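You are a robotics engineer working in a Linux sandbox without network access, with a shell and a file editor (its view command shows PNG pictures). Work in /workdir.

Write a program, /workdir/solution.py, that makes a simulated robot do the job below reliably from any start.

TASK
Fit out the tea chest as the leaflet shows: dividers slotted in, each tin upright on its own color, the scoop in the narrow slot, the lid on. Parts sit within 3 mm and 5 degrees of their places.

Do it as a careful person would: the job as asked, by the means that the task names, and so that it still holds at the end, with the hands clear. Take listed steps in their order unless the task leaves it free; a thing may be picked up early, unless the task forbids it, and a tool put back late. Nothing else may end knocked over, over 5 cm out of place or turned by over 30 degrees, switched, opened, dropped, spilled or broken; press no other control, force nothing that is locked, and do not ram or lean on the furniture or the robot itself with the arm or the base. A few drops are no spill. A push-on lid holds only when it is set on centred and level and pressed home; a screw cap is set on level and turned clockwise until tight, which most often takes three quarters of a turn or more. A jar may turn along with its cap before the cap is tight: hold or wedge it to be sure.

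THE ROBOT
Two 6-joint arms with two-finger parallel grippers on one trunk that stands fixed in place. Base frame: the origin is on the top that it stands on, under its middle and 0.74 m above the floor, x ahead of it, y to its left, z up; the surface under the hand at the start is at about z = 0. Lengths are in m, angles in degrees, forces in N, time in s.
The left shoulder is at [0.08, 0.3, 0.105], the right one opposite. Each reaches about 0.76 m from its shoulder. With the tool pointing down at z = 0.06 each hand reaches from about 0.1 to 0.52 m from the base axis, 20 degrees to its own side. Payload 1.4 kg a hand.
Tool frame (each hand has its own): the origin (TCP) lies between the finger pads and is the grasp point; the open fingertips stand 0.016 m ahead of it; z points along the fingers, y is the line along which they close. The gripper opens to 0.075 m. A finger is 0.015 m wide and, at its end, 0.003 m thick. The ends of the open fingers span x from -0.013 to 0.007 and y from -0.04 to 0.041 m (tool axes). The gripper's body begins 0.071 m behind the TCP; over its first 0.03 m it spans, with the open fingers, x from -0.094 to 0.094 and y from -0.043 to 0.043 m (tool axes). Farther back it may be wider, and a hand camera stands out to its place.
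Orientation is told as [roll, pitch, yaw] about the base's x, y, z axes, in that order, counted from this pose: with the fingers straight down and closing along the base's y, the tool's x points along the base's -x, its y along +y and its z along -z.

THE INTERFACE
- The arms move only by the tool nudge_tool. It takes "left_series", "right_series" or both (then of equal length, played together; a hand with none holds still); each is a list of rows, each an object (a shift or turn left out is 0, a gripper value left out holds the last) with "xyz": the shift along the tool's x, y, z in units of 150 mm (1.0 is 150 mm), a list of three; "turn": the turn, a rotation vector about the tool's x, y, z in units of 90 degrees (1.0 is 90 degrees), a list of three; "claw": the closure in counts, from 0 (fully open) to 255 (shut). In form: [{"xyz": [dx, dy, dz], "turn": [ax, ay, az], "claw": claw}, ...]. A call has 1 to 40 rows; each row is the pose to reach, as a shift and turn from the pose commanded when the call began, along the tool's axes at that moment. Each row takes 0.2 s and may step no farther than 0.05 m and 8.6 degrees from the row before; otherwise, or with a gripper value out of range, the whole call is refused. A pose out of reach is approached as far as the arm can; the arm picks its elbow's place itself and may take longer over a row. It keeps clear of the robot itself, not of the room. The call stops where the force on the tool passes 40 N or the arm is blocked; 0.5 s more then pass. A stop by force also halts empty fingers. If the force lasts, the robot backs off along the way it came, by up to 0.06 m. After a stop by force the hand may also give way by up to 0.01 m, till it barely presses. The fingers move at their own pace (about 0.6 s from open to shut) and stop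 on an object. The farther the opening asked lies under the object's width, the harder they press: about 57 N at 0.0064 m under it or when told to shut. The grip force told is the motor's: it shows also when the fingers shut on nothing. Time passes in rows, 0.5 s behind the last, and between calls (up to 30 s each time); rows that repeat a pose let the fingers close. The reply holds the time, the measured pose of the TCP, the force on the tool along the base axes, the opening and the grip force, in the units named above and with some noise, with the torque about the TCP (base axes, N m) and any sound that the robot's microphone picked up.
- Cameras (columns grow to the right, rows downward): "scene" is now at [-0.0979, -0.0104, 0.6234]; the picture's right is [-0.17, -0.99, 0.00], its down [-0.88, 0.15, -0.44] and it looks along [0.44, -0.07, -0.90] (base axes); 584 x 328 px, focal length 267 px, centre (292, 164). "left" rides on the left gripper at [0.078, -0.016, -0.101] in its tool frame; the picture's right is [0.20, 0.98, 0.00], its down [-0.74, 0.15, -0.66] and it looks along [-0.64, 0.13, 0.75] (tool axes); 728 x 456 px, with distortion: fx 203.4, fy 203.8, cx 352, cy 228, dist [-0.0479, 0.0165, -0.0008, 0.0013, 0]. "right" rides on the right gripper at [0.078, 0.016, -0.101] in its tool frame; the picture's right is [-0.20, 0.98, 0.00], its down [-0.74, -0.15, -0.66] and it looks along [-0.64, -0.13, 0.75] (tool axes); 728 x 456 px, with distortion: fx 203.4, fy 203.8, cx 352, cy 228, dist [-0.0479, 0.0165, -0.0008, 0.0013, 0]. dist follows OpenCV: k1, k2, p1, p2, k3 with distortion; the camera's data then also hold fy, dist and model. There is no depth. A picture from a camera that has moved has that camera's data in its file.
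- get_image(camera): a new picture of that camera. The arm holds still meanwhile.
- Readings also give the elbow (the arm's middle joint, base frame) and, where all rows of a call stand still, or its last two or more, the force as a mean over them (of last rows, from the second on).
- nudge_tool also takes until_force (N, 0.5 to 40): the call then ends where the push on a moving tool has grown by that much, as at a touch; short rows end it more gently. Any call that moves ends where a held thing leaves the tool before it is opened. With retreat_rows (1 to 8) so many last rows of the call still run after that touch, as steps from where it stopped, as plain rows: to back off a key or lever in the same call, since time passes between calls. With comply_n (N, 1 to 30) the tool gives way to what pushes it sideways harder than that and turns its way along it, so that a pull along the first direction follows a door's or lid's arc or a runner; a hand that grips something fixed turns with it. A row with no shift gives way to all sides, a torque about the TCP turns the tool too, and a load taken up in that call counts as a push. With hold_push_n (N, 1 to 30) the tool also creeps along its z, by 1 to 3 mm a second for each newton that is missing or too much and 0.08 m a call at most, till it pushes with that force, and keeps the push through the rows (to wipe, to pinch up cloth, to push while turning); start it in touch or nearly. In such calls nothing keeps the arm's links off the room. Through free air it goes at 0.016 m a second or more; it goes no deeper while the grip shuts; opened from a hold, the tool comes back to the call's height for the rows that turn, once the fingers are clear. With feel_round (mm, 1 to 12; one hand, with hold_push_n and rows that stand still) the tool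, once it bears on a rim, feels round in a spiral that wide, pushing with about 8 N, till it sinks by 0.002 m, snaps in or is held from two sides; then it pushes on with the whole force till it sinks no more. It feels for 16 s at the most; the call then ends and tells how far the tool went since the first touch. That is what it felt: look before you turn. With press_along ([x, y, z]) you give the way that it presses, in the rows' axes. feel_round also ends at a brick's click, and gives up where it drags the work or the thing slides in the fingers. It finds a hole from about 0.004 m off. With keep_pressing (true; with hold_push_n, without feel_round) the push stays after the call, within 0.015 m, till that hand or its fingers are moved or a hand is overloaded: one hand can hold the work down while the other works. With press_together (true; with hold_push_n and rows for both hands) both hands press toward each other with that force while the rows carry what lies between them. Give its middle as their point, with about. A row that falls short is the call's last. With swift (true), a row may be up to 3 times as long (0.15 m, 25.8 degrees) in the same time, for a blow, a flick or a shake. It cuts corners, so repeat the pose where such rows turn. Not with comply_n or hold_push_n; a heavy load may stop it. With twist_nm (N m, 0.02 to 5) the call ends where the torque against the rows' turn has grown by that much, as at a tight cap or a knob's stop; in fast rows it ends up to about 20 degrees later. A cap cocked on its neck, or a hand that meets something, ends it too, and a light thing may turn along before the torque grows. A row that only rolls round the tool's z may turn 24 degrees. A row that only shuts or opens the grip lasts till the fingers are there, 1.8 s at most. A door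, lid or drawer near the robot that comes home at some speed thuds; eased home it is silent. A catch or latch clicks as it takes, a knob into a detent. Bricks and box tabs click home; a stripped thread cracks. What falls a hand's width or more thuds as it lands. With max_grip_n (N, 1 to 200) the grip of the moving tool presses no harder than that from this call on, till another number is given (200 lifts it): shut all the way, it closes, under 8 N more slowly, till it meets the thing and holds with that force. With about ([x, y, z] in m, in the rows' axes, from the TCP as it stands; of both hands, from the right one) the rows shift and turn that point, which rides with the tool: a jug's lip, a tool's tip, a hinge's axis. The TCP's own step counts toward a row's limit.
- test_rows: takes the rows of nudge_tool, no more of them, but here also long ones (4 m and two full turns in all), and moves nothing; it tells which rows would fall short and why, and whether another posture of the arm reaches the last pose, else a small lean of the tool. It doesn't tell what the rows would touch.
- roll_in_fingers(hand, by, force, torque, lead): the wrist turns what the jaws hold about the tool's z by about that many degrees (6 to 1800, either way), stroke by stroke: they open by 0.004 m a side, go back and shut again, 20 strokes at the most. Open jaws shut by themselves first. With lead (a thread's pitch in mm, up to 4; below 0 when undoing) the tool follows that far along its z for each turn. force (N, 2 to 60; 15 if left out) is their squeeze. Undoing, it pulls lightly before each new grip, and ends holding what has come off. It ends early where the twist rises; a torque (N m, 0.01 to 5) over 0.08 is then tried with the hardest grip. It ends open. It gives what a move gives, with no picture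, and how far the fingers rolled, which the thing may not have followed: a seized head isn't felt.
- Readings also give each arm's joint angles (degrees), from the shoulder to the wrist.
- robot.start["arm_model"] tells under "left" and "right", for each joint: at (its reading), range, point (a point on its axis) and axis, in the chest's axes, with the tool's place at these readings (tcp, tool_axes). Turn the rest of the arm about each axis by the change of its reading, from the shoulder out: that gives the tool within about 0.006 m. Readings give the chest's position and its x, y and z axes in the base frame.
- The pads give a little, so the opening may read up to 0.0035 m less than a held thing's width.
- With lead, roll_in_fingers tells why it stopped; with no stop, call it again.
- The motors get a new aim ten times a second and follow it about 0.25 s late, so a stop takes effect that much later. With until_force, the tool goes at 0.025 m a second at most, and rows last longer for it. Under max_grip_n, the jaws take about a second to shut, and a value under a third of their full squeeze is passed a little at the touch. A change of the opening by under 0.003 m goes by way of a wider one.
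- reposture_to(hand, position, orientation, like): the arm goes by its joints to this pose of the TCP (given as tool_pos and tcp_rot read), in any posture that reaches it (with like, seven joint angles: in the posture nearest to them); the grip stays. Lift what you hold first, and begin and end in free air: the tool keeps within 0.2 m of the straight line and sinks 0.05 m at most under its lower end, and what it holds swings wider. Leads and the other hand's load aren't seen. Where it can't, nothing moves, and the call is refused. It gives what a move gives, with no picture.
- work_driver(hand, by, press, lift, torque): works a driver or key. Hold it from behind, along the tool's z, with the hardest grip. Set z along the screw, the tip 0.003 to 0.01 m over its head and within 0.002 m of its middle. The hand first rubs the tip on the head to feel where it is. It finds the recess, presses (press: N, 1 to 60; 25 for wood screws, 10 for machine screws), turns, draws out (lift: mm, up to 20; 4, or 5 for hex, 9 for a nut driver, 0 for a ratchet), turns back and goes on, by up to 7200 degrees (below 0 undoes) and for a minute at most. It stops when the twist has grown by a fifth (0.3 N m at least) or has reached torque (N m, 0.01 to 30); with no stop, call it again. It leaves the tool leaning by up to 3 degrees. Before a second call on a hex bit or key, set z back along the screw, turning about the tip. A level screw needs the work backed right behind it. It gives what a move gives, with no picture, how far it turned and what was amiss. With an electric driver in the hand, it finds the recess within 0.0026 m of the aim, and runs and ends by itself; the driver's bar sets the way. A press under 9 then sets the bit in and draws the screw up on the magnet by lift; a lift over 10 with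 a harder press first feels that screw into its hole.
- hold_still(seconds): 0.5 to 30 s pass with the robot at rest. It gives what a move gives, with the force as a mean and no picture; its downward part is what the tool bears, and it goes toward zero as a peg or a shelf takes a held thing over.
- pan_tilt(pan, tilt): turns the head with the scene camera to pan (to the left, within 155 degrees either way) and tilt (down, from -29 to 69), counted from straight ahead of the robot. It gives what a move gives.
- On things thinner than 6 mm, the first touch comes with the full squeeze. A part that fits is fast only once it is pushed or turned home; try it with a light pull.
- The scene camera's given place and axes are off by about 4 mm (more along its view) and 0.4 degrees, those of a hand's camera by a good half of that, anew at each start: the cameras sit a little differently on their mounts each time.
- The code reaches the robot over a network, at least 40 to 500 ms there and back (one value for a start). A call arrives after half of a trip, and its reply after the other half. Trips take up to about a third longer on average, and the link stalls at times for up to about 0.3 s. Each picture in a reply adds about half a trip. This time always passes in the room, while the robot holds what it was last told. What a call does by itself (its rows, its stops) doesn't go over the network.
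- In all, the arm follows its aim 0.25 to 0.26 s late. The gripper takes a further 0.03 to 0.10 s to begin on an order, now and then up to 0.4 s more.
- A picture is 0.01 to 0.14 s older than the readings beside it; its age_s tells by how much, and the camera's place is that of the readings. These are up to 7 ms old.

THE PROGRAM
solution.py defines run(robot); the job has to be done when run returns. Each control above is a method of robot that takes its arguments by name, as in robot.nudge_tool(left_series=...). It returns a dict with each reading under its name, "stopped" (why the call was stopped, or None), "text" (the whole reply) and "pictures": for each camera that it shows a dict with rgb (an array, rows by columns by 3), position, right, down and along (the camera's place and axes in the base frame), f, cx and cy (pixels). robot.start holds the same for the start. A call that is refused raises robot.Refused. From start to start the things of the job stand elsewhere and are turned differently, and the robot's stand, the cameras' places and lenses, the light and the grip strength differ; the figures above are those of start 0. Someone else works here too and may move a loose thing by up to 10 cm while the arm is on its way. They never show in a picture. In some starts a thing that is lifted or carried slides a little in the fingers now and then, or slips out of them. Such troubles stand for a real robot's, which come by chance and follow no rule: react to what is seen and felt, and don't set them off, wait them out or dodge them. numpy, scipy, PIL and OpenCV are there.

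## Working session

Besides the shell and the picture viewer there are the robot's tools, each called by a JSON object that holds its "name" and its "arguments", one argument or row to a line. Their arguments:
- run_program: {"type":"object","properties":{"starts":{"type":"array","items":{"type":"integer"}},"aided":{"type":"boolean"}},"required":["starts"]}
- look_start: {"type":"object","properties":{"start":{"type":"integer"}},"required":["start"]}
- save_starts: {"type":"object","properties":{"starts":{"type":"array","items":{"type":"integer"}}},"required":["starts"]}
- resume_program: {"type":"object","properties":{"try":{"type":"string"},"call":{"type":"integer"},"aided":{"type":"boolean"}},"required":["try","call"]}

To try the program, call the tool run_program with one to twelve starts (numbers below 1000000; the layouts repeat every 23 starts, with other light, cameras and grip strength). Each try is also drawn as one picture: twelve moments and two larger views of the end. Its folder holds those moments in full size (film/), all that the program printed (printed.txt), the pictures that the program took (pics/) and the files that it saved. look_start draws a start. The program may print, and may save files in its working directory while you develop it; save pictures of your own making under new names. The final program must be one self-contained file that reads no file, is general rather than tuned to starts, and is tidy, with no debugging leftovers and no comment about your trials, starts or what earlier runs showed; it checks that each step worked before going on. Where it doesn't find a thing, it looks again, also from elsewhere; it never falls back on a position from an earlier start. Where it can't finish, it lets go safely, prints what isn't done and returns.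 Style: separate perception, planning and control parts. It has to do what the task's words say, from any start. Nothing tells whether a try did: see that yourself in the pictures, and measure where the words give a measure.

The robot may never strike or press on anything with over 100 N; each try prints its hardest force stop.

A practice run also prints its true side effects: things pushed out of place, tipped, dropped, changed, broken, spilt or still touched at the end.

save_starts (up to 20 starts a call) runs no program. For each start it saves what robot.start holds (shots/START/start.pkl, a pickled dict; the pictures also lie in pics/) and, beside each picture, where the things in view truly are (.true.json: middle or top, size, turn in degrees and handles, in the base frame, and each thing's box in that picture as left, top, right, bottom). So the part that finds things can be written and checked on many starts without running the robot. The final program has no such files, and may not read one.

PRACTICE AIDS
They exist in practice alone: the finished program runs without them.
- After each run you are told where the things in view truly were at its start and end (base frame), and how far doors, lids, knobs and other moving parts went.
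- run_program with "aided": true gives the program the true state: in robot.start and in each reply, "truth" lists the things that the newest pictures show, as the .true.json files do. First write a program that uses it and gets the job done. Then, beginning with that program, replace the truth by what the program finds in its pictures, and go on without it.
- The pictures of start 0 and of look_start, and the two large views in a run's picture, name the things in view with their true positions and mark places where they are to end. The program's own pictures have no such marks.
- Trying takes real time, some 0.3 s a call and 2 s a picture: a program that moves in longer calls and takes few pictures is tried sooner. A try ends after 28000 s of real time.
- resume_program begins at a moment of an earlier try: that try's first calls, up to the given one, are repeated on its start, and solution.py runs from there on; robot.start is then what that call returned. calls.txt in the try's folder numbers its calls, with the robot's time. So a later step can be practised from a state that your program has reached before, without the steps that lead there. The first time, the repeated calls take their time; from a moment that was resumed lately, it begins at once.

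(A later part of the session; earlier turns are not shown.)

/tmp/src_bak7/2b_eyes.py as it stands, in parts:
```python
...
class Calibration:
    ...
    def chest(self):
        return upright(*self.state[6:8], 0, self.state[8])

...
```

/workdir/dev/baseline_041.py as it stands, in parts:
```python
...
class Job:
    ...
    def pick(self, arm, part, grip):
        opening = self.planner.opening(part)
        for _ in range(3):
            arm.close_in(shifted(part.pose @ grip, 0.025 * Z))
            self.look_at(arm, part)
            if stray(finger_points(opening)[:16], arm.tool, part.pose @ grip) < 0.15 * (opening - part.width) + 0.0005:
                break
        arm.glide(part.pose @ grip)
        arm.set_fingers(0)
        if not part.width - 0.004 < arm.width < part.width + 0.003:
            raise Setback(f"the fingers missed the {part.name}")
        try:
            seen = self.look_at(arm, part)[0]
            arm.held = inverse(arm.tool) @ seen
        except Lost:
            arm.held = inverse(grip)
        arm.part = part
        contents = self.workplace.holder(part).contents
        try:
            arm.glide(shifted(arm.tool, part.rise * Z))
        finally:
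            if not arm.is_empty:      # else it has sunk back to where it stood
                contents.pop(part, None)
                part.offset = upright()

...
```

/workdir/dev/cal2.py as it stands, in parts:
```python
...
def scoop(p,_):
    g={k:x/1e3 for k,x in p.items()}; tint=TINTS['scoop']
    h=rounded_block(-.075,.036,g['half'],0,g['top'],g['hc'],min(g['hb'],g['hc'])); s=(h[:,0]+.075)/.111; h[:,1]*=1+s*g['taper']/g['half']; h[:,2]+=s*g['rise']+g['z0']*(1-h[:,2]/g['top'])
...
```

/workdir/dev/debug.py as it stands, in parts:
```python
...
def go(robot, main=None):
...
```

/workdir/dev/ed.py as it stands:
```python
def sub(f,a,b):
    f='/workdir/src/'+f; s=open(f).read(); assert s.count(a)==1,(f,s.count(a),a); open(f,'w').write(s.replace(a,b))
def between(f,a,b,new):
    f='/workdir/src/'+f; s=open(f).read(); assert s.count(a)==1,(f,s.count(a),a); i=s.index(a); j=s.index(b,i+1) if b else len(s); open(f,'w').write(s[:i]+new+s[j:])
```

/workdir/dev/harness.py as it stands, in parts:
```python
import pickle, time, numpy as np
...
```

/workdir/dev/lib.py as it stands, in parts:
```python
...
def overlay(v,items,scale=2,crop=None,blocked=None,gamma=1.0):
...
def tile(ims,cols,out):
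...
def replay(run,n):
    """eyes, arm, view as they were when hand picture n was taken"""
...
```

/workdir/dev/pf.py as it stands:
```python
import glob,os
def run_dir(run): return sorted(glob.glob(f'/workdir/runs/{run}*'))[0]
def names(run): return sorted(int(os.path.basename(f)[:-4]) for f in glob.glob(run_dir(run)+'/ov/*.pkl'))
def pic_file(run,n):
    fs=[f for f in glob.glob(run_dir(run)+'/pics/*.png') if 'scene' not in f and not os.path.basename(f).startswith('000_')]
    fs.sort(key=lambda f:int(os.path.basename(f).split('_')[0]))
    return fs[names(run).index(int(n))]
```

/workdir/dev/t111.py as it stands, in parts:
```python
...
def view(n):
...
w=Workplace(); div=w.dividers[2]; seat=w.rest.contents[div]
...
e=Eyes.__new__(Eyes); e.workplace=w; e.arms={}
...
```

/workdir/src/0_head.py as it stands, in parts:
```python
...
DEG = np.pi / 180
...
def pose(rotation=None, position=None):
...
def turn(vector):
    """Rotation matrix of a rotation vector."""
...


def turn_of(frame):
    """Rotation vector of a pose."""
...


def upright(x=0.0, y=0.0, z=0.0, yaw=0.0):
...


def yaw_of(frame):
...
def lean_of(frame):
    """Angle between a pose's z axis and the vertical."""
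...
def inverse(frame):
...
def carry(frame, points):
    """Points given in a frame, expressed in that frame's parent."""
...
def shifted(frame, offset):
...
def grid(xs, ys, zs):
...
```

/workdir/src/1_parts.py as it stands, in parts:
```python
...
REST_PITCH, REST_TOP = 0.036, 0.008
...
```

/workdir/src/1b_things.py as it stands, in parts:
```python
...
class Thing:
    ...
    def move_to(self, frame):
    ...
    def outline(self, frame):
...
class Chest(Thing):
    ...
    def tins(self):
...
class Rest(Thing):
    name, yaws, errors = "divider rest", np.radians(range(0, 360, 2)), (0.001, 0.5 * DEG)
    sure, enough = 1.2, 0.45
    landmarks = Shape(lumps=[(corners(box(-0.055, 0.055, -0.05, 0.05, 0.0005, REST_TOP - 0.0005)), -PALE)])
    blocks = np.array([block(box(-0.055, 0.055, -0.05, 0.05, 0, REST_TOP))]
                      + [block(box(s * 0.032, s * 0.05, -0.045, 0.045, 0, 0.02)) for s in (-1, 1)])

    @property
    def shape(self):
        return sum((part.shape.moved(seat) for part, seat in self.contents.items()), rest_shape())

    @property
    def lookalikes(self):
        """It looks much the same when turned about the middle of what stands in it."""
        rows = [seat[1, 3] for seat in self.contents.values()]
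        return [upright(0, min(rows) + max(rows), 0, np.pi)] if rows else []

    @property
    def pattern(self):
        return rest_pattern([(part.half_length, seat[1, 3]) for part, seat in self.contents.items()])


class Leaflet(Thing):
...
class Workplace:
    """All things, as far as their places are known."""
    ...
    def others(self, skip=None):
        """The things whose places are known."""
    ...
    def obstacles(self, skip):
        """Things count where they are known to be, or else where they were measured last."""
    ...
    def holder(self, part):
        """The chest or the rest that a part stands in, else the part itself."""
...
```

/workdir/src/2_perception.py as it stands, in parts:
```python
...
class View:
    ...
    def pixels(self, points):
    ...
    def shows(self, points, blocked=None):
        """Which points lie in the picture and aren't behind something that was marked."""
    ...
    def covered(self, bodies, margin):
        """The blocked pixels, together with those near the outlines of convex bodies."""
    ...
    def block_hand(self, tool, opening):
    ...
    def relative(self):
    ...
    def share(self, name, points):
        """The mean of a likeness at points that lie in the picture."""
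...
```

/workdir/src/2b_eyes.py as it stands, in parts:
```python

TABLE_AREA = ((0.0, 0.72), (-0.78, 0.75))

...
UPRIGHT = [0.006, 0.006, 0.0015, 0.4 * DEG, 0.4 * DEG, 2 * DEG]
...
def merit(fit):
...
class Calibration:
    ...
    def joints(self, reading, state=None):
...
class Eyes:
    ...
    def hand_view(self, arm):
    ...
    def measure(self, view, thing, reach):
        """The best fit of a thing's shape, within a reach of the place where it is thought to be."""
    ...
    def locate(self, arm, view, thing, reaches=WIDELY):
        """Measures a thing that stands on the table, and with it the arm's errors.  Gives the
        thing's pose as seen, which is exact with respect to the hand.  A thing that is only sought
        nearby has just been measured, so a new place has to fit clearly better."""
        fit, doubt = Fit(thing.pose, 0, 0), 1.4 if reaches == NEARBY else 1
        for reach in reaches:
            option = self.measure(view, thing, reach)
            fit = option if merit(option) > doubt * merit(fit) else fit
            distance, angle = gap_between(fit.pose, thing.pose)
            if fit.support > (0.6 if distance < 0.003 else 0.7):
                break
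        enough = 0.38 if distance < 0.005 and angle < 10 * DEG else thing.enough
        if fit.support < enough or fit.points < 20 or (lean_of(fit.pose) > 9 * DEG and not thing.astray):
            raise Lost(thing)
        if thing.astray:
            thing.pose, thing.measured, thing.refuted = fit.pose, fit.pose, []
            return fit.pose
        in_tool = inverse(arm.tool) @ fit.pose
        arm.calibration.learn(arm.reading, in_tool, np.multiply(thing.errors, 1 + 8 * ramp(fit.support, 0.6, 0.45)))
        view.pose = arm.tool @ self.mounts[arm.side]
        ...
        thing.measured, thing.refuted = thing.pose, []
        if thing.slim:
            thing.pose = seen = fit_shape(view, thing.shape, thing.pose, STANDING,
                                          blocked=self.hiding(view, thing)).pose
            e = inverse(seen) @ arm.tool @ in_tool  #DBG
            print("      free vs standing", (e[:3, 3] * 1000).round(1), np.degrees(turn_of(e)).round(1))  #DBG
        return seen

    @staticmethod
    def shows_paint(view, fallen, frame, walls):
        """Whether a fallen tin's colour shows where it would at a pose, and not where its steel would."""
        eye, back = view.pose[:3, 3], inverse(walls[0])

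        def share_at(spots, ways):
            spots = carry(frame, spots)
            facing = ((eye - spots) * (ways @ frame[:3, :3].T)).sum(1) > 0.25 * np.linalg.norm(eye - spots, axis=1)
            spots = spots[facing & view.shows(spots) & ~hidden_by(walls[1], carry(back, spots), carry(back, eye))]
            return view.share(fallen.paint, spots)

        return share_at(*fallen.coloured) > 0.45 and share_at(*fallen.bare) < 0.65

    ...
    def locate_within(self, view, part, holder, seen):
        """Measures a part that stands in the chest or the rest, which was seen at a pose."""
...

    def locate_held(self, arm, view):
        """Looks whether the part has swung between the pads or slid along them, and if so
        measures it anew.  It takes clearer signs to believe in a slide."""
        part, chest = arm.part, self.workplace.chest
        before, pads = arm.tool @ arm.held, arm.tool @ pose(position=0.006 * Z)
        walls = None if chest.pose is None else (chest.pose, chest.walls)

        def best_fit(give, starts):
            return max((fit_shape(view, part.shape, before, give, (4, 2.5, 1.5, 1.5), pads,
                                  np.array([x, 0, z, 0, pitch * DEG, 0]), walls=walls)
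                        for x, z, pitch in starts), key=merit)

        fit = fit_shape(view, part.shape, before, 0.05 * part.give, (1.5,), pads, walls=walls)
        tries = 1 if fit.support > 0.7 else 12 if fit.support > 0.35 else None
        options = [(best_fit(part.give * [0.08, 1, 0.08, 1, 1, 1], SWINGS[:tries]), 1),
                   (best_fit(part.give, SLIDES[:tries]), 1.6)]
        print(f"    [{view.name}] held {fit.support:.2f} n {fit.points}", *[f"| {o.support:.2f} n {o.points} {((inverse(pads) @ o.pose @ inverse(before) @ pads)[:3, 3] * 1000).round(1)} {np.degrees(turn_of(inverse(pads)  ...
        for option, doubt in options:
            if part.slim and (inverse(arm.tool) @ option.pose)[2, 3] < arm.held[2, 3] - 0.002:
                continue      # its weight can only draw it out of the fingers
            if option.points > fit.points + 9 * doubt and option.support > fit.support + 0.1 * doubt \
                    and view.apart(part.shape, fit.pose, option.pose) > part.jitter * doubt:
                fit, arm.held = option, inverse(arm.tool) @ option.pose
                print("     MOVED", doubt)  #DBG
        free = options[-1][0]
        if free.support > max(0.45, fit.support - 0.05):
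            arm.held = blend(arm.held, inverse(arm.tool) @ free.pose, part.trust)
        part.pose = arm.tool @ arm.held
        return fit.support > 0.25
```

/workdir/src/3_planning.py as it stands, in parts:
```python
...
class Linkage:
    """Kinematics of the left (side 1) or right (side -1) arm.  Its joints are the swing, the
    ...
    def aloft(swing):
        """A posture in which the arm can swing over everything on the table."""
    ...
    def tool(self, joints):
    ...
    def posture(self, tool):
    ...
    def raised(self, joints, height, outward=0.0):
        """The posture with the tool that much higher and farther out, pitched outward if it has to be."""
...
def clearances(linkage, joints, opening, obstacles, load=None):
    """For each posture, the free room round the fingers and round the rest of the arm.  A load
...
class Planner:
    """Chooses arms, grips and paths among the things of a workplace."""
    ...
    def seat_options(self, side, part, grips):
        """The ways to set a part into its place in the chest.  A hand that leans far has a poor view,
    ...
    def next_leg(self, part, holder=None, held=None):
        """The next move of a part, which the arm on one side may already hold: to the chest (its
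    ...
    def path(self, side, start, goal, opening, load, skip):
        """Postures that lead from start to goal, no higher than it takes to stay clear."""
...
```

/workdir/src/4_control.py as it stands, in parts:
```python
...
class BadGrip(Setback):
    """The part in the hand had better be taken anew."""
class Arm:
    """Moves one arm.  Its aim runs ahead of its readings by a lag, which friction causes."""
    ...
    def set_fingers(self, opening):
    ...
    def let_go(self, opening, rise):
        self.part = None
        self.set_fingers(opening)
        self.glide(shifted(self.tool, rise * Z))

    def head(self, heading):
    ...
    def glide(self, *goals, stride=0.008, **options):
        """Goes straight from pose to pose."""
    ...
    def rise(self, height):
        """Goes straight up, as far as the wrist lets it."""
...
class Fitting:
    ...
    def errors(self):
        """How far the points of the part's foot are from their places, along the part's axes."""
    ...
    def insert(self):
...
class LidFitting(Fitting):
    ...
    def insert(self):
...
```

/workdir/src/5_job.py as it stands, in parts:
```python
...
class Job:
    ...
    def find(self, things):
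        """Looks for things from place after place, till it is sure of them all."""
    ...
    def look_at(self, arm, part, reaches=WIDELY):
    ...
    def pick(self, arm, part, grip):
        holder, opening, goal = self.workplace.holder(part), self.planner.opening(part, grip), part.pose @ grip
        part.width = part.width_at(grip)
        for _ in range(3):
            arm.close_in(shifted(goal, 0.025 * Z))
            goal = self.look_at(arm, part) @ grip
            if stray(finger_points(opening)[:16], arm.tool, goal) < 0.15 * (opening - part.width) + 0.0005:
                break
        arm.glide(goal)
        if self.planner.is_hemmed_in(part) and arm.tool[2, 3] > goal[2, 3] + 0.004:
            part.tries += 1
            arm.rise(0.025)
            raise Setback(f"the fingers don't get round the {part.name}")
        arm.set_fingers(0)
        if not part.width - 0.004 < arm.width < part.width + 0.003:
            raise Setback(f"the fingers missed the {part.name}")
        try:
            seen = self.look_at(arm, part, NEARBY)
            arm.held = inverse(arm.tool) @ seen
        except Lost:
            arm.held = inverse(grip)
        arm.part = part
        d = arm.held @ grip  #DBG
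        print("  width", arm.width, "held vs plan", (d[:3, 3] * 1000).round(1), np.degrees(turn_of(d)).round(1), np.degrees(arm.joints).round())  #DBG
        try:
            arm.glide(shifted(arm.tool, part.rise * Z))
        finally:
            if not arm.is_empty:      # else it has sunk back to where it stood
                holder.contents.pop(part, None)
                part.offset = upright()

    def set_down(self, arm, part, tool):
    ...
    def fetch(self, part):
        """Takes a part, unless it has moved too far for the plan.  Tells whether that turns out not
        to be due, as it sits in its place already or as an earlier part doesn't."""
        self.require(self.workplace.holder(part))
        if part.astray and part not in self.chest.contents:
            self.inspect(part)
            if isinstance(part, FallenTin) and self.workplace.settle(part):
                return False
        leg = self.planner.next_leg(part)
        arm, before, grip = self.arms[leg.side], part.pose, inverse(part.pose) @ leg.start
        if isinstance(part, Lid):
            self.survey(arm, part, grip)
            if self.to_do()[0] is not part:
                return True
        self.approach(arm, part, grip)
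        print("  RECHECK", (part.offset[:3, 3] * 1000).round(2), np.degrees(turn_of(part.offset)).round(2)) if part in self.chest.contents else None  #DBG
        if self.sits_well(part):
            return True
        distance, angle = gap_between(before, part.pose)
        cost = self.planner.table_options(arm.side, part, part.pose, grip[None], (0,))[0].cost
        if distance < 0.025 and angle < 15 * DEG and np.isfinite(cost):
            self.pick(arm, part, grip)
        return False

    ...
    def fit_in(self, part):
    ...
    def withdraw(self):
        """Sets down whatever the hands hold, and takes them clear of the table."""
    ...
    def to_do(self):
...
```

```bash
cd /workdir/dev; sed -i '/^rng=/,$d' t111.py; cat >> t111.py <<'EOF'
rng=np.random.default_rng(0); ims=[]
for k in range(6):
    div.offset=upright()
    for n,width in (('084_right',0.028),('086_right',0.028),('089_right',0.004)):
        v=view(n); tool=v.pose@inverse(m2); v.block_hand(tool@upright(*rng.normal(size=3)*0.001*(k>0)),width)
        w.rest.move_to(upright(0.1937+rng.normal()*0.0015,-0.5542+rng.normal()*0.0015,0.003,-115.1*DEG)@pose(turn(np.array([0.3,-0.9,0])*DEG)))
        f=e.measure(v,w.rest,0); fr=f.pose
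        g=e.locate_within(v,div,w.rest,fr); div.offset=inverse(fr@seat)@g.pose
        if k==0: ims.append(overlay(v,[(div.shape,g.pose)],4,crop=(100,240)))
tile(ims,3,'/workdir/view/a.png')
EOF
python3 t111.py;  grep -h "divider within" ../runs/05[3-7]_start*/trace.txt | sed 's/.*\] \[/[/; s/[][]/ /g' | awk '{r=$1<0?-$1:$1; b=int(r*2)/2; h[b]++} END{for(k in h) print k,h[k]}' | sort -n | head -20
```

```text
    [084_right] second short divider within sup 0.82 n 136 [0.01 0.63 0.  ] [ 1.   0.  -0.1]
    [086_right] second short divider within sup 0.86 n 142 [-0.02  0.57  0.02] [ 0.9  0.  -0.1]
    [089_right] second short divider within sup 0.44 n 41 [0.42 0.61 0.02] [ 1.  0. -0.]
    [084_right] second short divider within sup 0.82 n 136 [0.01 0.63 0.01] [ 1.   0.  -0.1]
    [086_right] second short divider within sup 0.86 n 142 [-0.02  0.58  0.02] [ 0.9  0.  -0.1]
    [089_right] second short divider within sup 0.52 n 31 [-0.02  0.59  0.02] [0.9 0.  0. ]
    [084_right] second short divider within sup 0.82 n 136 [0.01 0.62 0.01] [ 1.   0.  -0.1]
    [086_right] second short divider within sup 0.86 n 142 [-0.02  0.58  0.02] [ 0.9  0.  -0.1]
    [089_right] second short divider within sup 0.42 n 40 [-0.09  0.59  0.02] [0.9 0.  0. ]
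    [084_right] second short divider within sup 0.82 n 136 [0.01 0.63 0.  ] [ 1.   0.  -0.1]
    [086_right] second short divider within sup 0.86 n 142 [-0.02  0.57  0.02] [ 0.9  0.  -0.1]
    [089_right] second short divider within sup 0.52 n 30 [-0.02  0.59  0.02] [0.9 0.  0. ]
    [084_right] second short divider within sup 0.82 n 136 [0.   0.62 0.01] [ 1.   0.  -0.1]
    [086_right] second short divider within sup 0.86 n 142 [-0.02  0.57  0.02] [ 0.9  0.  -0.1]
    [089_right] second short divider within sup 0.33 n 25 [0.03 1.18 0.03] [1.4 0.  0.3]
    [084_right] second short divider within sup 0.82 n 136 [0.01 0.63 0.01] [ 1.   0.  -0.1]
    [086_right] second short divider within sup 0.86 n 142 [-0.02  0.57  0.02] [ 0.9  0.  -0.1]
    [089_right] second short divider within sup 0.55 n 32 [-0.18  0.66  0.02] [0.8 0.  0.2]
0 267
0.5 15
1 2
1.5 3
2.5 1
```

```bash
cd /workdir/dev; cat > t112.py <<'EOF'
import glob,re
for f in sorted(glob.glob('/workdir/runs/0[45][0-9]_start*/trace.txt')):
    L=open(f).read().split('\n'); cur=None
    for i,l in enumerate(L):
        if l.startswith('=='): cur=l
        m=re.match(r'\s+\[(\d+)\] divider rest r(\S+) sup (\S+) n (\d+) d \[(.*?)\] \[(.*?)\]',l)
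        if m and 'long' not in cur:
            r=[float(x) for x in m.group(6).split()]
            if max(abs(r[0]),abs(r[1]))>2.4 and 'within' in L[i+1]: print(f.split('/')[-2],cur[3:9],l.strip(),'|',L[i+1].strip()[-50:], '| HELD' if 'held vs' in L[i+2] else '')
EOF
python3 t112.py | head -50; ls ../runs/0[45][0-9]_start*/trace.txt | wc -l
```

```text
042_start156 first  [239] divider rest r0.13 sup 0.53 n 231 d [5.  3.2 2.5] [ -0.9   2.9 178.8] | up 0.85 n 125 [ 0.   -0.37  0.04] [-0.5  0.   0.1] 
042_start156 first  [244] divider rest r0.04 sup 0.89 n 313 d [19.8 11.   8.2] [  -0.2    2.6 -173.9] | sup 0.96 n 83 [-0.06 -0.    0.05] [-0.2 -0.  -0.2] 
043_start162 second [174] divider rest r0.13 sup 0.57 n 194 d [ 4.6 -5.   1.9] [-0.3 -6.6 -0.5] | up 0.68 n 131 [-1.25 -0.49  0.02] [-0.7 -0.   0.1] 
043_start165 second [192] divider rest r0.13 sup 0.51 n 191 d [ 0.5  0.5 -2.7] [ 3.4 -2.  -1.2] | up 0.40 n 104 [-0.26 -0.39  0.  ] [-0.6  0.  -0. ] 
043_start165 second [214] divider rest r0.13 sup 0.55 n 117 d [8.2 0.2 0.2] [ 0.9 -3.   0.6] | sup 0.53 n 26 [-0.44  0.63  0.08] [ 1.7  0.  -0.6] | HELD
043_start172 second [171] divider rest r0.13 sup 0.67 n 219 d [-7.5 -1.5  7.4] [ 0.1  3.4 -3. ] | up 0.65 n 127 [-0.08 -0.12  0.  ] [-0.2 -0.   0. ] 
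043_start177 second [193] divider rest r0.13 sup 0.42 n 137 d [-1.6 -0.4  1.6] [ 2.7  1.7 -0.9] | sup 0.42 n 75 [-0.03  0.05  0.01] [ 0.2 -0.  -0.2] 
043_start182 first  [131] divider rest r0.04 sup 0.95 n 408 d [ 7.4 -0.3  5.4] [ 0.3 -2.9 -0.8] | up 0.89 n 158 [ 0.05 -0.1   0.01] [-0.2 -0.  -0.1] 
051_start233 second [064] divider rest r0 sup 0.72 n 200 d [1.1 0.5 1.9] [-4.4 -3.3  1.4] | up 0.82 n 135 [-0.01 -0.1  -0.02] [-0.2  0.   0.1] 
057_start348 second [064] divider rest r0 sup 0.69 n 199 d [1.6 0.5 0. ] [-3.7 -1.6  1.1] | up 0.77 n 136 [ 0.   -0.09 -0.02] [-0.2  0.   0. ] 
126
```

```bash
cd /workdir/dev; cat > t113.py <<'EOF'
from lib import *
import lib
for run,n in (('051_start233',64),('057_start348',64),('043_start162',174),('043_start165',192),('043_start165',214),('043_start177',193),('043_start172',171)):
    try: e,arm,v=replay(run,n)
    except Exception as x: print(run,x); continue
    rest=e.workplace.rest
    for name,sp in (('free',[0.006,0.006,0.006,2*DEG,2*DEG,2*DEG]),('upr',UPRIGHT),('mid',[0.006,0.006,0.004,0.4*DEG,0.4*DEG,2*DEG])):
        lib.FREELY=sp
        for reach in (0,0.04):
            f=e.measure(v,rest,reach); print(run,n,name,reach,round(f.support,2),f.points,round(merit(f)),(f.pose[:3,3]*1000).round(1),np.degrees(turn_of(inverse(upright(yaw=yaw_of(f.pose)))@f.pose)).round(1))
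EOF
python3 t113.py; cat > t114.py <<'EOF'
import glob,re,numpy as np
rows=[]
for f in sorted(glob.glob('/workdir/runs/0[45][0-9]_start*/trace.txt')):
    L=open(f).read().split('\n'); cur=''
    for i,l in enumerate(L):
        if l.startswith('=='): cur=l
        m=re.match(r'\s+width \S+ held vs plan \[(.*?)\] \[(.*?)\]',l)
        if m and 'divider' in cur: rows.append([float(x) for x in (m.group(1)+' '+m.group(2)).split()])
r=np.abs(np.array(rows)); print(len(r)); print(np.percentile(r,[50,90,99,100],axis=0).round(1))
EOF
python3 t114.py
```

```text
051_start233 64 free 0 0.72 200 102 [ 192.6 -412.6    1.9] [-4.5 -3.2 -0.1]
051_start233 64 free 0.04 0.89 246 194 [ 196.  -414.7    1.8] [ 0.8 -1.2  0. ]
051_start233 64 upr 0 0.86 241 180 [ 196.1 -414.7    1.8] [ 0.8 -1.   0. ]
051_start233 64 upr 0.04 0.88 245 190 [ 196.  -414.8    1.7] [ 0.8 -1.2  0. ]
051_start233 64 mid 0 0.86 239 176 [ 196.1 -414.7    1.8] [ 0.8 -1.   0. ]
051_start233 64 mid 0.04 0.89 246 194 [ 196.  -414.7    1.8] [ 0.8 -1.2  0. ]
057_start348 64 free 0 0.69 199 94 [ 193.5 -412.6    0. ] [-3.8 -1.6 -0.1]
057_start348 64 free 0.04 0.81 235 156 [ 196.7 -414.6    1.9] [ 0.9 -1.3  0. ]
057_start348 64 upr 0 0.79 229 143 [ 196.7 -414.5    2. ] [ 0.8 -1.1  0. ]
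057_start348 64 upr 0.04 0.81 235 156 [ 196.7 -414.6    2.1] [ 0.8 -1.3  0. ]
057_start348 64 mid 0 0.8 231 147 [ 196.7 -414.5    2. ] [ 0.8 -1.1  0. ]
057_start348 64 mid 0.04 0.81 235 156 [ 196.7 -414.6    2. ] [ 0.9 -1.3  0. ]
043_start162 174 free 0 0.38 124 18 [169.2 -38.3  -6.1] [-1.3 -4.1 -0. ]
043_start162 174 free 0.04 0.76 255 146 [163.5 -37.1   3. ] [-0.8 -0.4 -0. ]
043_start162 174 upr 0 0.33 119 13 [169.1 -37.   -5.8] [-1.2 -0.2 -0. ]
043_start162 174 upr 0.04 0.75 253 141 [163.5 -37.1   3.1] [-0.8 -0.4 -0. ]
043_start162 174 mid 0 0.32 113 12 [169.4 -37.1  -6.8] [-0.9  0.1  0. ]
043_start162 174 mid 0.04 0.74 251 138 [163.5 -37.1   3. ] [-0.8 -0.3 -0. ]
043_start165 192 free 0 0.52 195 53 [ 202.1 -166.    -3. ] [ 3.4 -1.   0. ]
043_start165 192 free 0.04 0.76 259 149 [ 199.5 -162.    10. ] [-0.6 -1.7 -0. ]
043_start165 192 upr 0 0.49 188 46 [ 202.  -165.9   -3.1] [ 3.2 -0.5  0. ]
043_start165 192 upr 0.04 0.75 262 148 [ 200.  -163.1    9.9] [-0.6 -0.6 -0. ]
043_start165 192 mid 0 0.49 189 46 [ 202.  -165.9   -3.4] [ 3.2 -0.2  0. ]
043_start165 192 mid 0.04 0.75 262 148 [ 200.  -163.1    9.9] [-0.6 -0.6 -0. ]
043_start165 214 free 0 0.49 113 27 [ 201.3 -160.    -1.9] [ 1.   0.2 -0. ]
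043_start165 214 free 0.04 0.73 153 82 [ 201.  -159.5    8.3] [-1.4  0.3  0. ]
043_start165 214 upr 0 0.45 106 22 [ 201.3 -160.1   -1.7] [ 1.   0.1 -0. ]
043_start165 214 upr 0.04 0.73 153 81 [ 201.  -159.5    8.3] [-1.4  0.3  0. ]
043_start165 214 mid 0 0.43 103 19 [ 201.3 -160.1   -1.8] [ 1.   0.1 -0. ]
043_start165 214 mid 0.04 0.72 152 80 [ 201.  -159.5    8.3] [-1.4  0.3  0. ]
043_start177 193 free 0 0.44 140 27 [ 248.6 -175.4    1.5] [ 2.6  1.7 -0. ]
043_start177 193 free 0.04 0.64 210 86 [ 244.4 -174.6    8.5] [-0.5 -1.3 -0. ]
043_start177 193 upr 0 0.4 127 21 [ 248.2 -176.1    0.8] [ 2.   0.3 -0. ]
043_start177 193 upr 0.04 0.51 174 45 [ 244.2 -181.3  -19. ] [ 1.   0.3 -0. ]
043_start177 193 mid 0 0.4 131 21 [ 248.3 -176.1    1.2] [ 2.1  0.1 -0. ]
043_start177 193 mid 0.04 0.61 210 79 [ 244.3 -175.9    8.3] [-0.5 -0.6 -0. ]
043_start172 171 free 0 0.44 142 28 [ 225.3 -181.7    7.2] [-0.4  2.9  0. ]
043_start172 171 free 0.04 0.68 229 104 [ 224.5 -180.5    7.6] [ 0.3  0.8 -0. ]
043_start172 171 upr 0 0.31 107 10 [ 226.6 -181.6   -0.4] [-0.1  0.3  0. ]
043_start172 171 upr 0.04 0.67 229 102 [ 224.5 -180.4    7.3] [ 0.4  1.  -0. ]
043_start172 171 mid 0 0.34 115 13 [ 225.7 -183.4    6.6] [-0.4  0.1  0. ]
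043_start172 171 mid 0.04 0.67 227 103 [ 224.4 -180.6    7.7] [ 0.3  0.7 -0. ]
308
[[5.00e-01 2.00e-01 6.00e-01 2.00e-01 2.00e-01 1.00e-01]
 [1.50e+00 5.00e-01 1.80e+00 5.00e-01 7.00e-01 3.00e-01]
 [3.60e+00 1.50e+00 4.40e+00 1.60e+00 1.30e+00 1.10e+00]
 [8.90e+00 1.76e+02 6.50e+00 3.26e+01 2.60e+00 7.89e+01]]
```

```bash
cd /workdir/dev; cat > /tmp/e.py <<'EOF'
from ed import *
sub('2b_eyes.py','TABLE_AREA = ((0.0, 0.72)','TABLE_AREA = ((-0.045, 0.72)')
sub('2b_eyes.py','''            if fit.support > (0.6 if distance < 0.003 else 0.7):
                break
''','''            is_level = thing.astray or lean_of(fit.pose) < 1.5 * DEG + thing.errors[1]
            if is_level and fit.support > (0.6 if distance < 0.003 else 0.7):
                break
''')
sub('4_control.py','''        self.set_fingers(opening)
        self.glide(shifted(self.tool, rise * Z))
''','''        self.set_fingers(opening)
        self.rise(rise)
''')
sub('5_job.py','''            if self.to_do()[0] is not part:
''','''            if any(other is not part for other in self.to_do()):
''')
EOF
PYTHONPATH=.:$PYTHONPATH python3 /tmp/e.py; cat > t115.py <<'EOF'
from lib import *
import re,io,contextlib
PL=grid(np.linspace(-0.05,0.05,21),np.linspace(-0.045,0.045,19),[REST_TOP])
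out=[]
for f in sorted(glob.glob('/workdir/runs/05[3-7]_start*/trace.txt')):
    run=f.split('/')[-2]; L=open(f).read().split('\n'); cur=''; pics=[]
    for i,l in enumerate(L):
        if l.startswith('=='): cur=l; pics=[]
        m=re.match(r'\s+\[(\d+)\] .*divider within',l)
        if m: pics.append(int(m.group(1)))
        if 'held vs plan' in l and 'divider' in cur and len(pics)>=3:
            try:
                e,arm,v=replay(run,pics[-1]); e0,arm0,v0=replay(run,pics[0])
            except Exception as x: continue
            w=e.workplace; rest=w.rest
            if not rest.contents: continue
            v0.pose=arm0.calibration.linkage.tool(arm.calibration.joints(arm0.reading))@e.mounts[arm.side]
            in_hand=inverse(arm.tool)@rest.pose
            # negative: first view
            hang=v0.pose@inverse(e.mounts[arm.side])@in_hand
            b=v0.covered([t.outline(t.pose) for t in w.others()],4)
            s=carry(hang,PL); ok=v0.shows(s,b)
            neg=v0.share('walnut',s[ok]); negl=np.median(np.log(v0.relative.mean(2))[tuple(np.rint(v0.pixels(s[ok])).astype(int).T[::-1])]) if ok.any() else 0
            negt=v0.share('table',s[ok])
            # positive: same spots in the grasp view
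            s=carry(rest.pose,PL)[ok]; s=s[v.shows(s)]
            pos=v.share('walnut',s); post=v.share('table',s)
            print(run,cur[3:9],ok.sum(),'neg %.2f pos %.2f | table neg %.2f pos %.2f'%(neg,pos,negt,post),round(hang[2,3]*1000)); pics=[]
EOF
python3 t115.py
```

```text
053_start312 long d 58 neg 0.00 pos 0.97 | table neg 0.95 pos 0.00 45
053_start312 first  79 neg 0.00 pos 0.94 | table neg 0.96 pos 0.03 45
053_start312 second 122 neg 0.00 pos 0.66 | table neg 0.99 pos 0.10 44
053_start313 long d 61 neg 0.00 pos 1.00 | table neg 0.96 pos 0.00 46
053_start313 first  69 neg 0.00 pos 0.93 | table neg 0.82 pos 0.07 43
053_start313 second 92 neg 0.00 pos 0.43 | table neg 0.96 pos 0.29 43
053_start314 long d 49 neg 0.00 pos 0.97 | table neg 0.98 pos 0.00 44
053_start314 first  41 neg 0.00 pos 0.58 | table neg 0.99 pos 0.32 42
053_start314 second 74 neg 0.00 pos 0.41 | table neg 1.00 pos 0.36 42
053_start315 long d 125 neg 0.00 pos 0.71 | table neg 0.92 pos 0.24 42
053_start315 first  74 neg 0.03 pos 0.88 | table neg 1.00 pos 0.09 39
053_start315 second 75 neg 0.05 pos 0.91 | table neg 1.00 pos 0.00 41
053_start316 long d 53 neg 0.19 pos 1.00 | table neg 0.80 pos 0.00 43
053_start316 first  75 neg 0.00 pos 0.62 | table neg 0.96 pos 0.31 44
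053_start316 second 107 neg 0.00 pos 0.41 | table neg 0.98 pos 0.23 46
053_start317 long d 66 neg 0.00 pos 0.78 | table neg 0.84 pos 0.09 41
053_start317 first  84 neg 0.00 pos 0.53 | table neg 0.93 pos 0.20 41
053_start317 second 111 neg 0.00 pos 0.35 | table neg 0.96 pos 0.40 37
053_start318 long d 8 neg 0.00 pos 0.50 | table neg 0.87 pos 0.41 45
053_start318 first  64 neg 0.00 pos 0.78 | table neg 0.99 pos 0.19 44
053_start318 second 88 neg 0.00 pos 0.62 | table neg 1.00 pos 0.22 45
053_start319 long d 103 neg 0.00 pos 0.75 | table neg 0.95 pos 0.19 46
053_start319 first  40 neg 0.00 pos 0.75 | table neg 0.98 pos 0.22 42
053_start319 second 93 neg 0.00 pos 0.44 | table neg 0.97 pos 0.26 44
053_start320 long d 49 neg 0.00 pos 0.54 | table neg 0.79 pos 0.42 42
053_start320 first  58 neg 0.00 pos 0.41 | table neg 0.93 pos 0.65 46
053_start320 second 109 neg 0.00 pos 0.98 | table neg 1.00 pos 0.02 46
053_start321 long d 22 neg 0.00 pos 0.95 | table neg 0.93 pos 0.00 42
053_start321 first  54 neg 0.00 pos 0.73 | table neg 0.97 pos 0.19 42
053_start321 second 84 neg 0.00 pos 0.48 | table neg 0.98 pos 0.22 43
053_start322 long d 76 neg 0.00 pos 0.98 | table neg 0.96 pos 0.00 44
053_start322 first  56 neg 0.00 pos 0.83 | table neg 1.00 pos 0.09 45
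053_start322 second 88 neg 0.00 pos 0.53 | table neg 0.96 pos 0.27 45
053_start331 long d 80 neg 0.00 pos 0.98 | table neg 0.96 pos 0.00 40
053_start331 first  65 neg 0.09 pos 0.73 | table neg 0.92 pos 0.08 44
053_start331 second 100 neg 0.06 pos 0.70 | table neg 0.75 pos 0.00 43
057_start340 long d 72 neg 0.00 pos 0.51 | table neg 0.78 pos 0.12 40
057_start340 first  51 neg 0.01 pos 0.32 | table neg 0.88 pos 0.55 46
057_start340 second 60 neg 0.00 pos 0.31 | table neg 0.95 pos 0.48 43
057_start341 long d 22 neg 0.01 pos 0.24 | table neg 0.39 pos 0.37 46
057_start341 first  57 neg 0.00 pos 0.73 | table neg 0.96 pos 0.19 45
057_start341 second 82 neg 0.00 pos 0.61 | table neg 0.97 pos 0.24 45
057_start342 long d 90 neg 0.00 pos 0.76 | table neg 0.99 pos 0.09 46
057_start342 first  45 neg 0.00 pos 0.64 | table neg 0.98 pos 0.28 41
057_start342 second 83 neg 0.00 pos 0.39 | table neg 0.98 pos 0.29 43
057_start343 long d 69 neg 0.00 pos 0.75 | table neg 0.94 pos 0.23 44
057_start343 first  47 neg 0.01 pos 0.29 | table neg 0.91 pos 0.69 46
057_start343 second 98 neg 0.00 pos 0.97 | table neg 1.00 pos 0.00 43
057_start344 long d 5 neg 0.00 pos 0.26 | table neg 0.82 pos 0.27 43
057_start344 first  56 neg 0.00 pos 0.74 | table neg 0.95 pos 0.20 42
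057_start344 second 78 neg 0.00 pos 0.51 | table neg 0.91 pos 0.26 42
057_start345 long d 29 neg 0.00 pos 1.00 | table neg 0.99 pos 0.00 45
057_start345 first  68 neg 0.00 pos 0.90 | table neg 1.00 pos 0.04 47
057_start345 second 100 neg 0.00 pos 0.69 | table neg 1.00 pos 0.06 45
057_start346 long d 83 neg 0.05 pos 0.50 | table neg 0.72 pos 0.34 49
057_start346 first  70 neg 0.00 pos 0.91 | table neg 0.99 pos 0.05 41
057_start346 second 110 neg 0.00 pos 0.77 | table neg 1.00 pos 0.01 40
057_start347 long d 74 neg 0.00 pos 0.98 | table neg 0.94 pos 0.00 43
057_start347 first  47 neg 0.00 pos 0.65 | table neg 0.97 pos 0.25 44
057_start347 second 83 neg 0.00 pos 0.45 | table neg 0.91 pos 0.37 43
057_start348 long d 43 neg 0.01 pos 0.78 | table neg 0.94 pos 0.11 45
057_start348 first  76 neg 0.00 pos 0.51 | table neg 0.93 pos 0.34 44
057_start348 second 80 neg 0.00 pos 0.55 | table neg 0.92 pos 0.28 41
057_start349 long d 82 neg 0.03 pos 0.82 | table neg 0.94 pos 0.13 34
057_start349 first  120 neg 0.05 pos 0.70 | table neg 0.91 pos 0.20 48
057_start349 second 106 neg 0.00 pos 0.44 | table neg 1.00 pos 0.01 38
057_start350 long d 76 neg 0.00 pos 0.89 | table neg 1.00 pos 0.04 44
057_start350 first  80 neg 0.00 pos 0.70 | table neg 0.88 pos 0.23 43
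057_start350 second 109 neg 0.00 pos 0.80 | table neg 1.00 pos 0.01 45
057_start351 long d 53 neg 0.17 pos 0.83 | table neg 0.73 pos 0.08 41
057_start351 first  66 neg 0.00 pos 0.96 | table neg 1.00 pos 0.00 46
057_start351 second 100 neg 0.00 pos 0.52 | table neg 1.00 pos 0.11 46
```

```bash
cd /workdir/dev; cat > t116.py <<'EOF'
from lib import *
L=Linkage(-1)
for s in range(20,136,8):
    j=L.aloft(s*DEG); print(s,[round(float(x[0]),3) for x in clearances(L,j[None],0.075,[])],L.tool(j)[:3,3])
EOF
python3 t116.py; grep -n "aloft" ../src/*
```

```text
20 [0.1, 0.065] [ 0.47  -0.151  0.226]
28 [0.1, 0.065] [ 0.446 -0.095  0.226]
36 [0.1, 0.065] [ 0.413 -0.043  0.226]
44 [0.1, 0.065] [0.374 0.003 0.226]
52 [0.1, 0.065] [0.329 0.044 0.226]
60 [0.1, 0.065] [0.278 0.078 0.226]
68 [0.1, 0.065] [0.224 0.105 0.226]
76 [0.1, 0.065] [0.166 0.124 0.226]
84 [0.086, 0.03] [0.106 0.134 0.226]
92 [0.073, -0.011] [0.045 0.136 0.226]
100 [0.073, -0.049] [-0.016  0.13   0.226]
108 [0.07, -0.024] [-0.075  0.115  0.226]
116 [0.079, 0.017] [-0.131  0.092  0.226]
124 [0.1, 0.057] [-0.184  0.062  0.226]
132 [0.1, 0.065] [-0.232  0.024  0.226]
../src/3_planning.py:27:        self.parked = self.aloft(128 * DEG * side)
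../src/3_planning.py:31:    def aloft(swing):
../src/5_job.py:32:            start = linkage.aloft(end[0])
../src/5_job.py:35:            end = linkage.aloft(start[0])
```

```bash
cd /workdir/dev; cat > /tmp/e.py <<'EOF'
from ed import *
sub('3_planning.py','''    @staticmethod
    def aloft(swing):
        """A posture in which the arm can swing over everything on the table."""
        return np.r_[swing, np.radians([24, 54, 72, 0, 0])]
''','''    def aloft(self, swing):
        """A posture in which the arm can swing over everything on the table, short of the trunk."""
        return np.r_[self.side * max(self.side * swing, -68 * DEG), np.radians([24, 54, 72, 0, 0])]
''')
sub('1b_things.py','''    sure, enough = 1.2, 0.45
    landmarks''','''    sure, enough = 1.2, 0.45
    plate = grid(np.linspace(-0.05, 0.05, 21), np.linspace(-0.045, 0.045, 19), [REST_TOP])
    landmarks''')
sub('2b_eyes.py','''    def locate_held(self, arm, view):
''','''    def shows_rest_at(self, view, frame):
        """Whether the rest's wood shows at a pose, where no known thing would account for it."""
        blocked = view.covered([thing.outline(thing.pose) for thing in self.workplace.others()], 4)
        spots = carry(frame, Rest.plate)
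        spots = spots[view.shows(spots, blocked)]
        print("   REST AT", len(spots), round(float(view.share("walnut", spots)), 2), round(float(view.share("table", spots)), 2))  #DBG
        return len(spots) > 12 and view.share("walnut", spots) > 0.3

    def locate_held(self, arm, view):
''')
sub('5_job.py','''            goal = self.look_at(arm, part) @ grip
            if stray''','''            seen = self.look_at(arm, part)
            if holder is self.workplace.rest:      # which jams on a divider that is drawn out aslant
                seen = upright(*carry(seen, part.top * Z) - part.top * Z, yaw_of(seen))
            goal = seen @ grip
            if stray''')
sub('5_job.py','''        arm.part = part
        d = arm''','''        arm.part, start = part, arm.tool
        d = arm''')
sub('5_job.py','''            arm.glide(shifted(arm.tool, part.rise * Z))
        finally:
            if not arm.is_empty:      # else it has sunk back to where it stood
                holder.contents.pop(part, None)
                part.offset = upright()
''','''            arm.glide(shifted(start, part.rise * Z))
        finally:
            if not arm.is_empty:      # else it has sunk back to where it stood
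                holder.contents.pop(part, None)
                part.offset = upright()
        if holder is self.workplace.rest:
            self.free_from_rest(arm, start)

    def free_from_rest(self, arm, start):
        """Looks whether the rest has come up with a divider since the hand was at a pose.  If so, it is
        lowered again, and the divider is leant toward its middle and drawn out that way."""
        rest, foot = self.workplace.rest, start @ arm.held
        inward, leans = np.sign((inverse(foot) @ rest.pose)[1, 3]), [5, 10, -5]
        while self.eyes.shows_rest_at(self.eyes.hand_view(arm), arm.tool @ inverse(start) @ rest.pose):
            if not leans:
                raise BadGrip(f"the {rest.name} hangs on the {arm.part.name}")
            leant = foot @ pose(turn(-inward * leans.pop(0) * DEG * X)) @ inverse(arm.held)
            arm.glide(leant, stride=0.004, until_force=20)
            arm.glide(shifted(leant, arm.part.rise * Z), stride=0.004)
''')
EOF
PYTHONPATH=.:$PYTHONPATH python3 /tmp/e.py; cat > t117.py <<'EOF'
from lib import *
import io,contextlib
w=Workplace(); Ls={s:Linkage(s) for s in (1,-1)}; P=Planner(w,Ls,lambda p:True)
w.rest.contents={}; w.rest.move_to(upright(0.184,-0.527,0,-113*DEG))
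for p in w.dividers+w.tins[:4]: w.chest.contents[p]=p.seat
w.chest.move_to(upright(0.231,-0.318,0,-4*DEG)); w.tins[5].pose=upright(0.389,-0.007); w.scoop.pose=upright(0.232,0.084,0,-19*DEG); w.lid.pose=upright(0.435,-0.631,0,-79*DEG)
w.leaflets=[Leaflet()]; w.leaflets[0].pose=upright(0.52,-0.3)
tin=w.tins[4]
def room(side,path,op,load,skip): 
    return np.minimum(*clearances(Ls[side],np.array(path),op,w.obstacles(skip),load)).min()
for x,y in [(-0.01,-0.141),(-0.02,-0.11),(0.0,-0.09),(0.02,-0.07),(-0.025,-0.16),(0.03,-0.16),(0.0,0.12),(-0.02,0.15),(0.03,0.07),(0.075,0.0),(0.06,-0.05)]:
    tin.pose=upright(x,y)
    buf=io.StringIO()
    with contextlib.redirect_stdout(buf):
        try:
            leg=P.next_leg(tin); L=Ls[leg.side]; j=L.posture(shifted(leg.start,tin.rise*Z)); held=inverse(leg.start)@tin.pose
            p1=P.path(leg.side,L.aloft(j[0]),j,0.068,None,None)
            end=leg.end if leg.end is not None else P.seat_options(leg.side,tin,inverse(held)[None])[0].tool
            j2=L.raised(L.posture(end),0.077 if leg.end is None else 0.045)
            p2=P.path(leg.side,j,j2,0.047,tin.outline(held),tin)
            p3=P.path(leg.side,j,L.aloft(j[0]),0.068,None,None)
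            res=(leg.side,np.degrees(j).round(),round(room(leg.side,p1,0.068,None,None),3),round(room(leg.side,p2,0.047,tin.outline(held),tin),3),round(room(leg.side,p3,0.068,None,None),3))
        except Setback as e: res=(str(e),)
    print((x,y),*res,'|',buf.getvalue().replace('\n',' ')[:150])
EOF
python3 t117.py
```

```text
(-0.01, -0.141) -1 [123.  -8. 118.  75.   3. -27.] 0.029 0.011 0.029 |   plan purple tin -1  1.85   path merit [18, 1017, 1009, 1015, 1000, 1003, 1013, 1000, 1000, 1000, 1000, 1000, 1000, 1000, 1000, 1000, 1000, 1000, 100
(-0.02, -0.11) -1 [121.  -1. 112.  75.   3. -29.] 0.022 0.001 0.022 |   plan purple tin -1  1.86   path merit [46, 1045, 1038, 1046, 1000, 1032, 1044, 1000, 1025, 1034, 1000, 1016, 1031, 1000, 1002, 1016, 1000, 1000, 101
(0.0, -0.09) -1 [118. -13. 121.  72.  -0. -92.] 0.015 0.02 0.015 |   plan purple tin -1  2.64   path merit [60, 63, 50, 76, 43, 46, 74, 34, 47, 63, 33, 44, 61, 20, 35, 46, 7, 1007, 1046, 1007, 1008, 1046, 1008, 80, 78
(0.02, -0.07) -1 [ 98. -34. 138.  40.  -4.  -6.] 0.012 0.005 0.012 |   plan purple tin -1 relay 7.49   path merit [45, 43, 42, 51, 25, 37, 45, 17, 46, 49, 24, 27, 45, 12, 20, 45, 10, 1010, 1044, 1010, 1014, 1014, 1014, 
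(-0.025, -0.16) -1 [109. -12. 121.  76.  -3.  34.] 0.023 0.008 0.023 |   plan purple tin -1  1.87   path merit [14, 1009, 1000, 1001, 1000, 1000, 1000, 1000, 1000, 1000, 1000, 1000, 1000, 1000, 1000, 1000, 1000, 1000, 100
(0.03, -0.16) -1 [ 90. -16. 124.  77.  -3.  30.] 0.029 0.017 0.029 |   plan purple tin -1  2.48   path merit [17, 1001, 1000, 1000, 1000, 1000, 1000, 1000, 1000, 1000, 1000, 1000, 1000, 1000, 1000, 1000, 1000, 1000, 100
(0.0, 0.12) -1 [ 87.  34.  67.  79. -12.  87.] 0.014 0.014 0.014 |   plan purple tin -1  4.46   path merit [20, 22, 29, 45, 7, 45, 45, 13, 39, 45, 8, 44, 40, 32, 44, 43, 46, 28, 46, 44, 40, 46, 43, 20, 25, 41, 6, 19, 
(-0.02, 0.15) 1 [-113.  -20.  125.   70.   -4.  -38.] 0.029 0.023 0.029 |   plan purple tin 1 relay 4.46 
(0.03, 0.07) 1 [-89. -32. 136.  44.  18.  26.] 0.017 0.007 0.017 |   plan purple tin 1 relay 7.45   path merit [41, 42, 40, 46, 14, 25, 44, 5, 38, 45, 14, 17, 46, 6, 11, 46, 8, 1008, 1018, 1008, 1011, 1011, 1011, 42, 
(0.075, 0.0) 1 [-71.   6. 106.  71.  42.  95.] 0.027 0.006 0.027 |   plan purple tin 1 relay 8.0 
(0.06, -0.05) -1 [ 77. -20. 128.  50. -30. -52.] 0.02 0.01 0.02 |   plan purple tin -1 relay 7.31   path merit [17, 18, 17, 24, 6, 10, 19, 2, 16, 24, 5, 4, 15, 4, 6, 12, 6, 6, 6, 6, 1007, 1007, 1007, 25, 27, 28, 23, 
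```

```bash
cd /workdir/dev; cat > ../solution.py <<'EOF'
import sys; sys.path.insert(0,'/workdir/dev')
import debug, lib
from lib import *
def main(robot):
    job=Job(robot); w=job.workplace
    job.find([job.chest, w.lid, w.rest, *w.tins, w.scoop])
    sf=Arm.set_fingers; cur={}
    def set_fingers(self,opening):
        sf(self,opening)
        part=cur['p']
        if opening==0 and part in w.rest.contents and part is not w.dividers[1]:
            foot=w.rest.pose@w.rest.contents[part]; s=np.sign((inverse(foot)@w.rest.pose)[1,3])
            piv=foot@upright(0,-s*0.014,-0.008)
            print('   FORCE ROLL'); self.glide(piv@pose(turn(s*7*DEG*X))@inverse(piv)@self.tool,stride=0.002)
    Arm.set_fingers=set_fingers
    try:
        for p in w.dividers:
            cur['p']=p; print('==',p.name); job.fit_in(p)
    except Setback as e: print('STOP',e)
    job.withdraw()
def run(robot): debug.go(robot,main)
EOF
```

```text
(no output)
```

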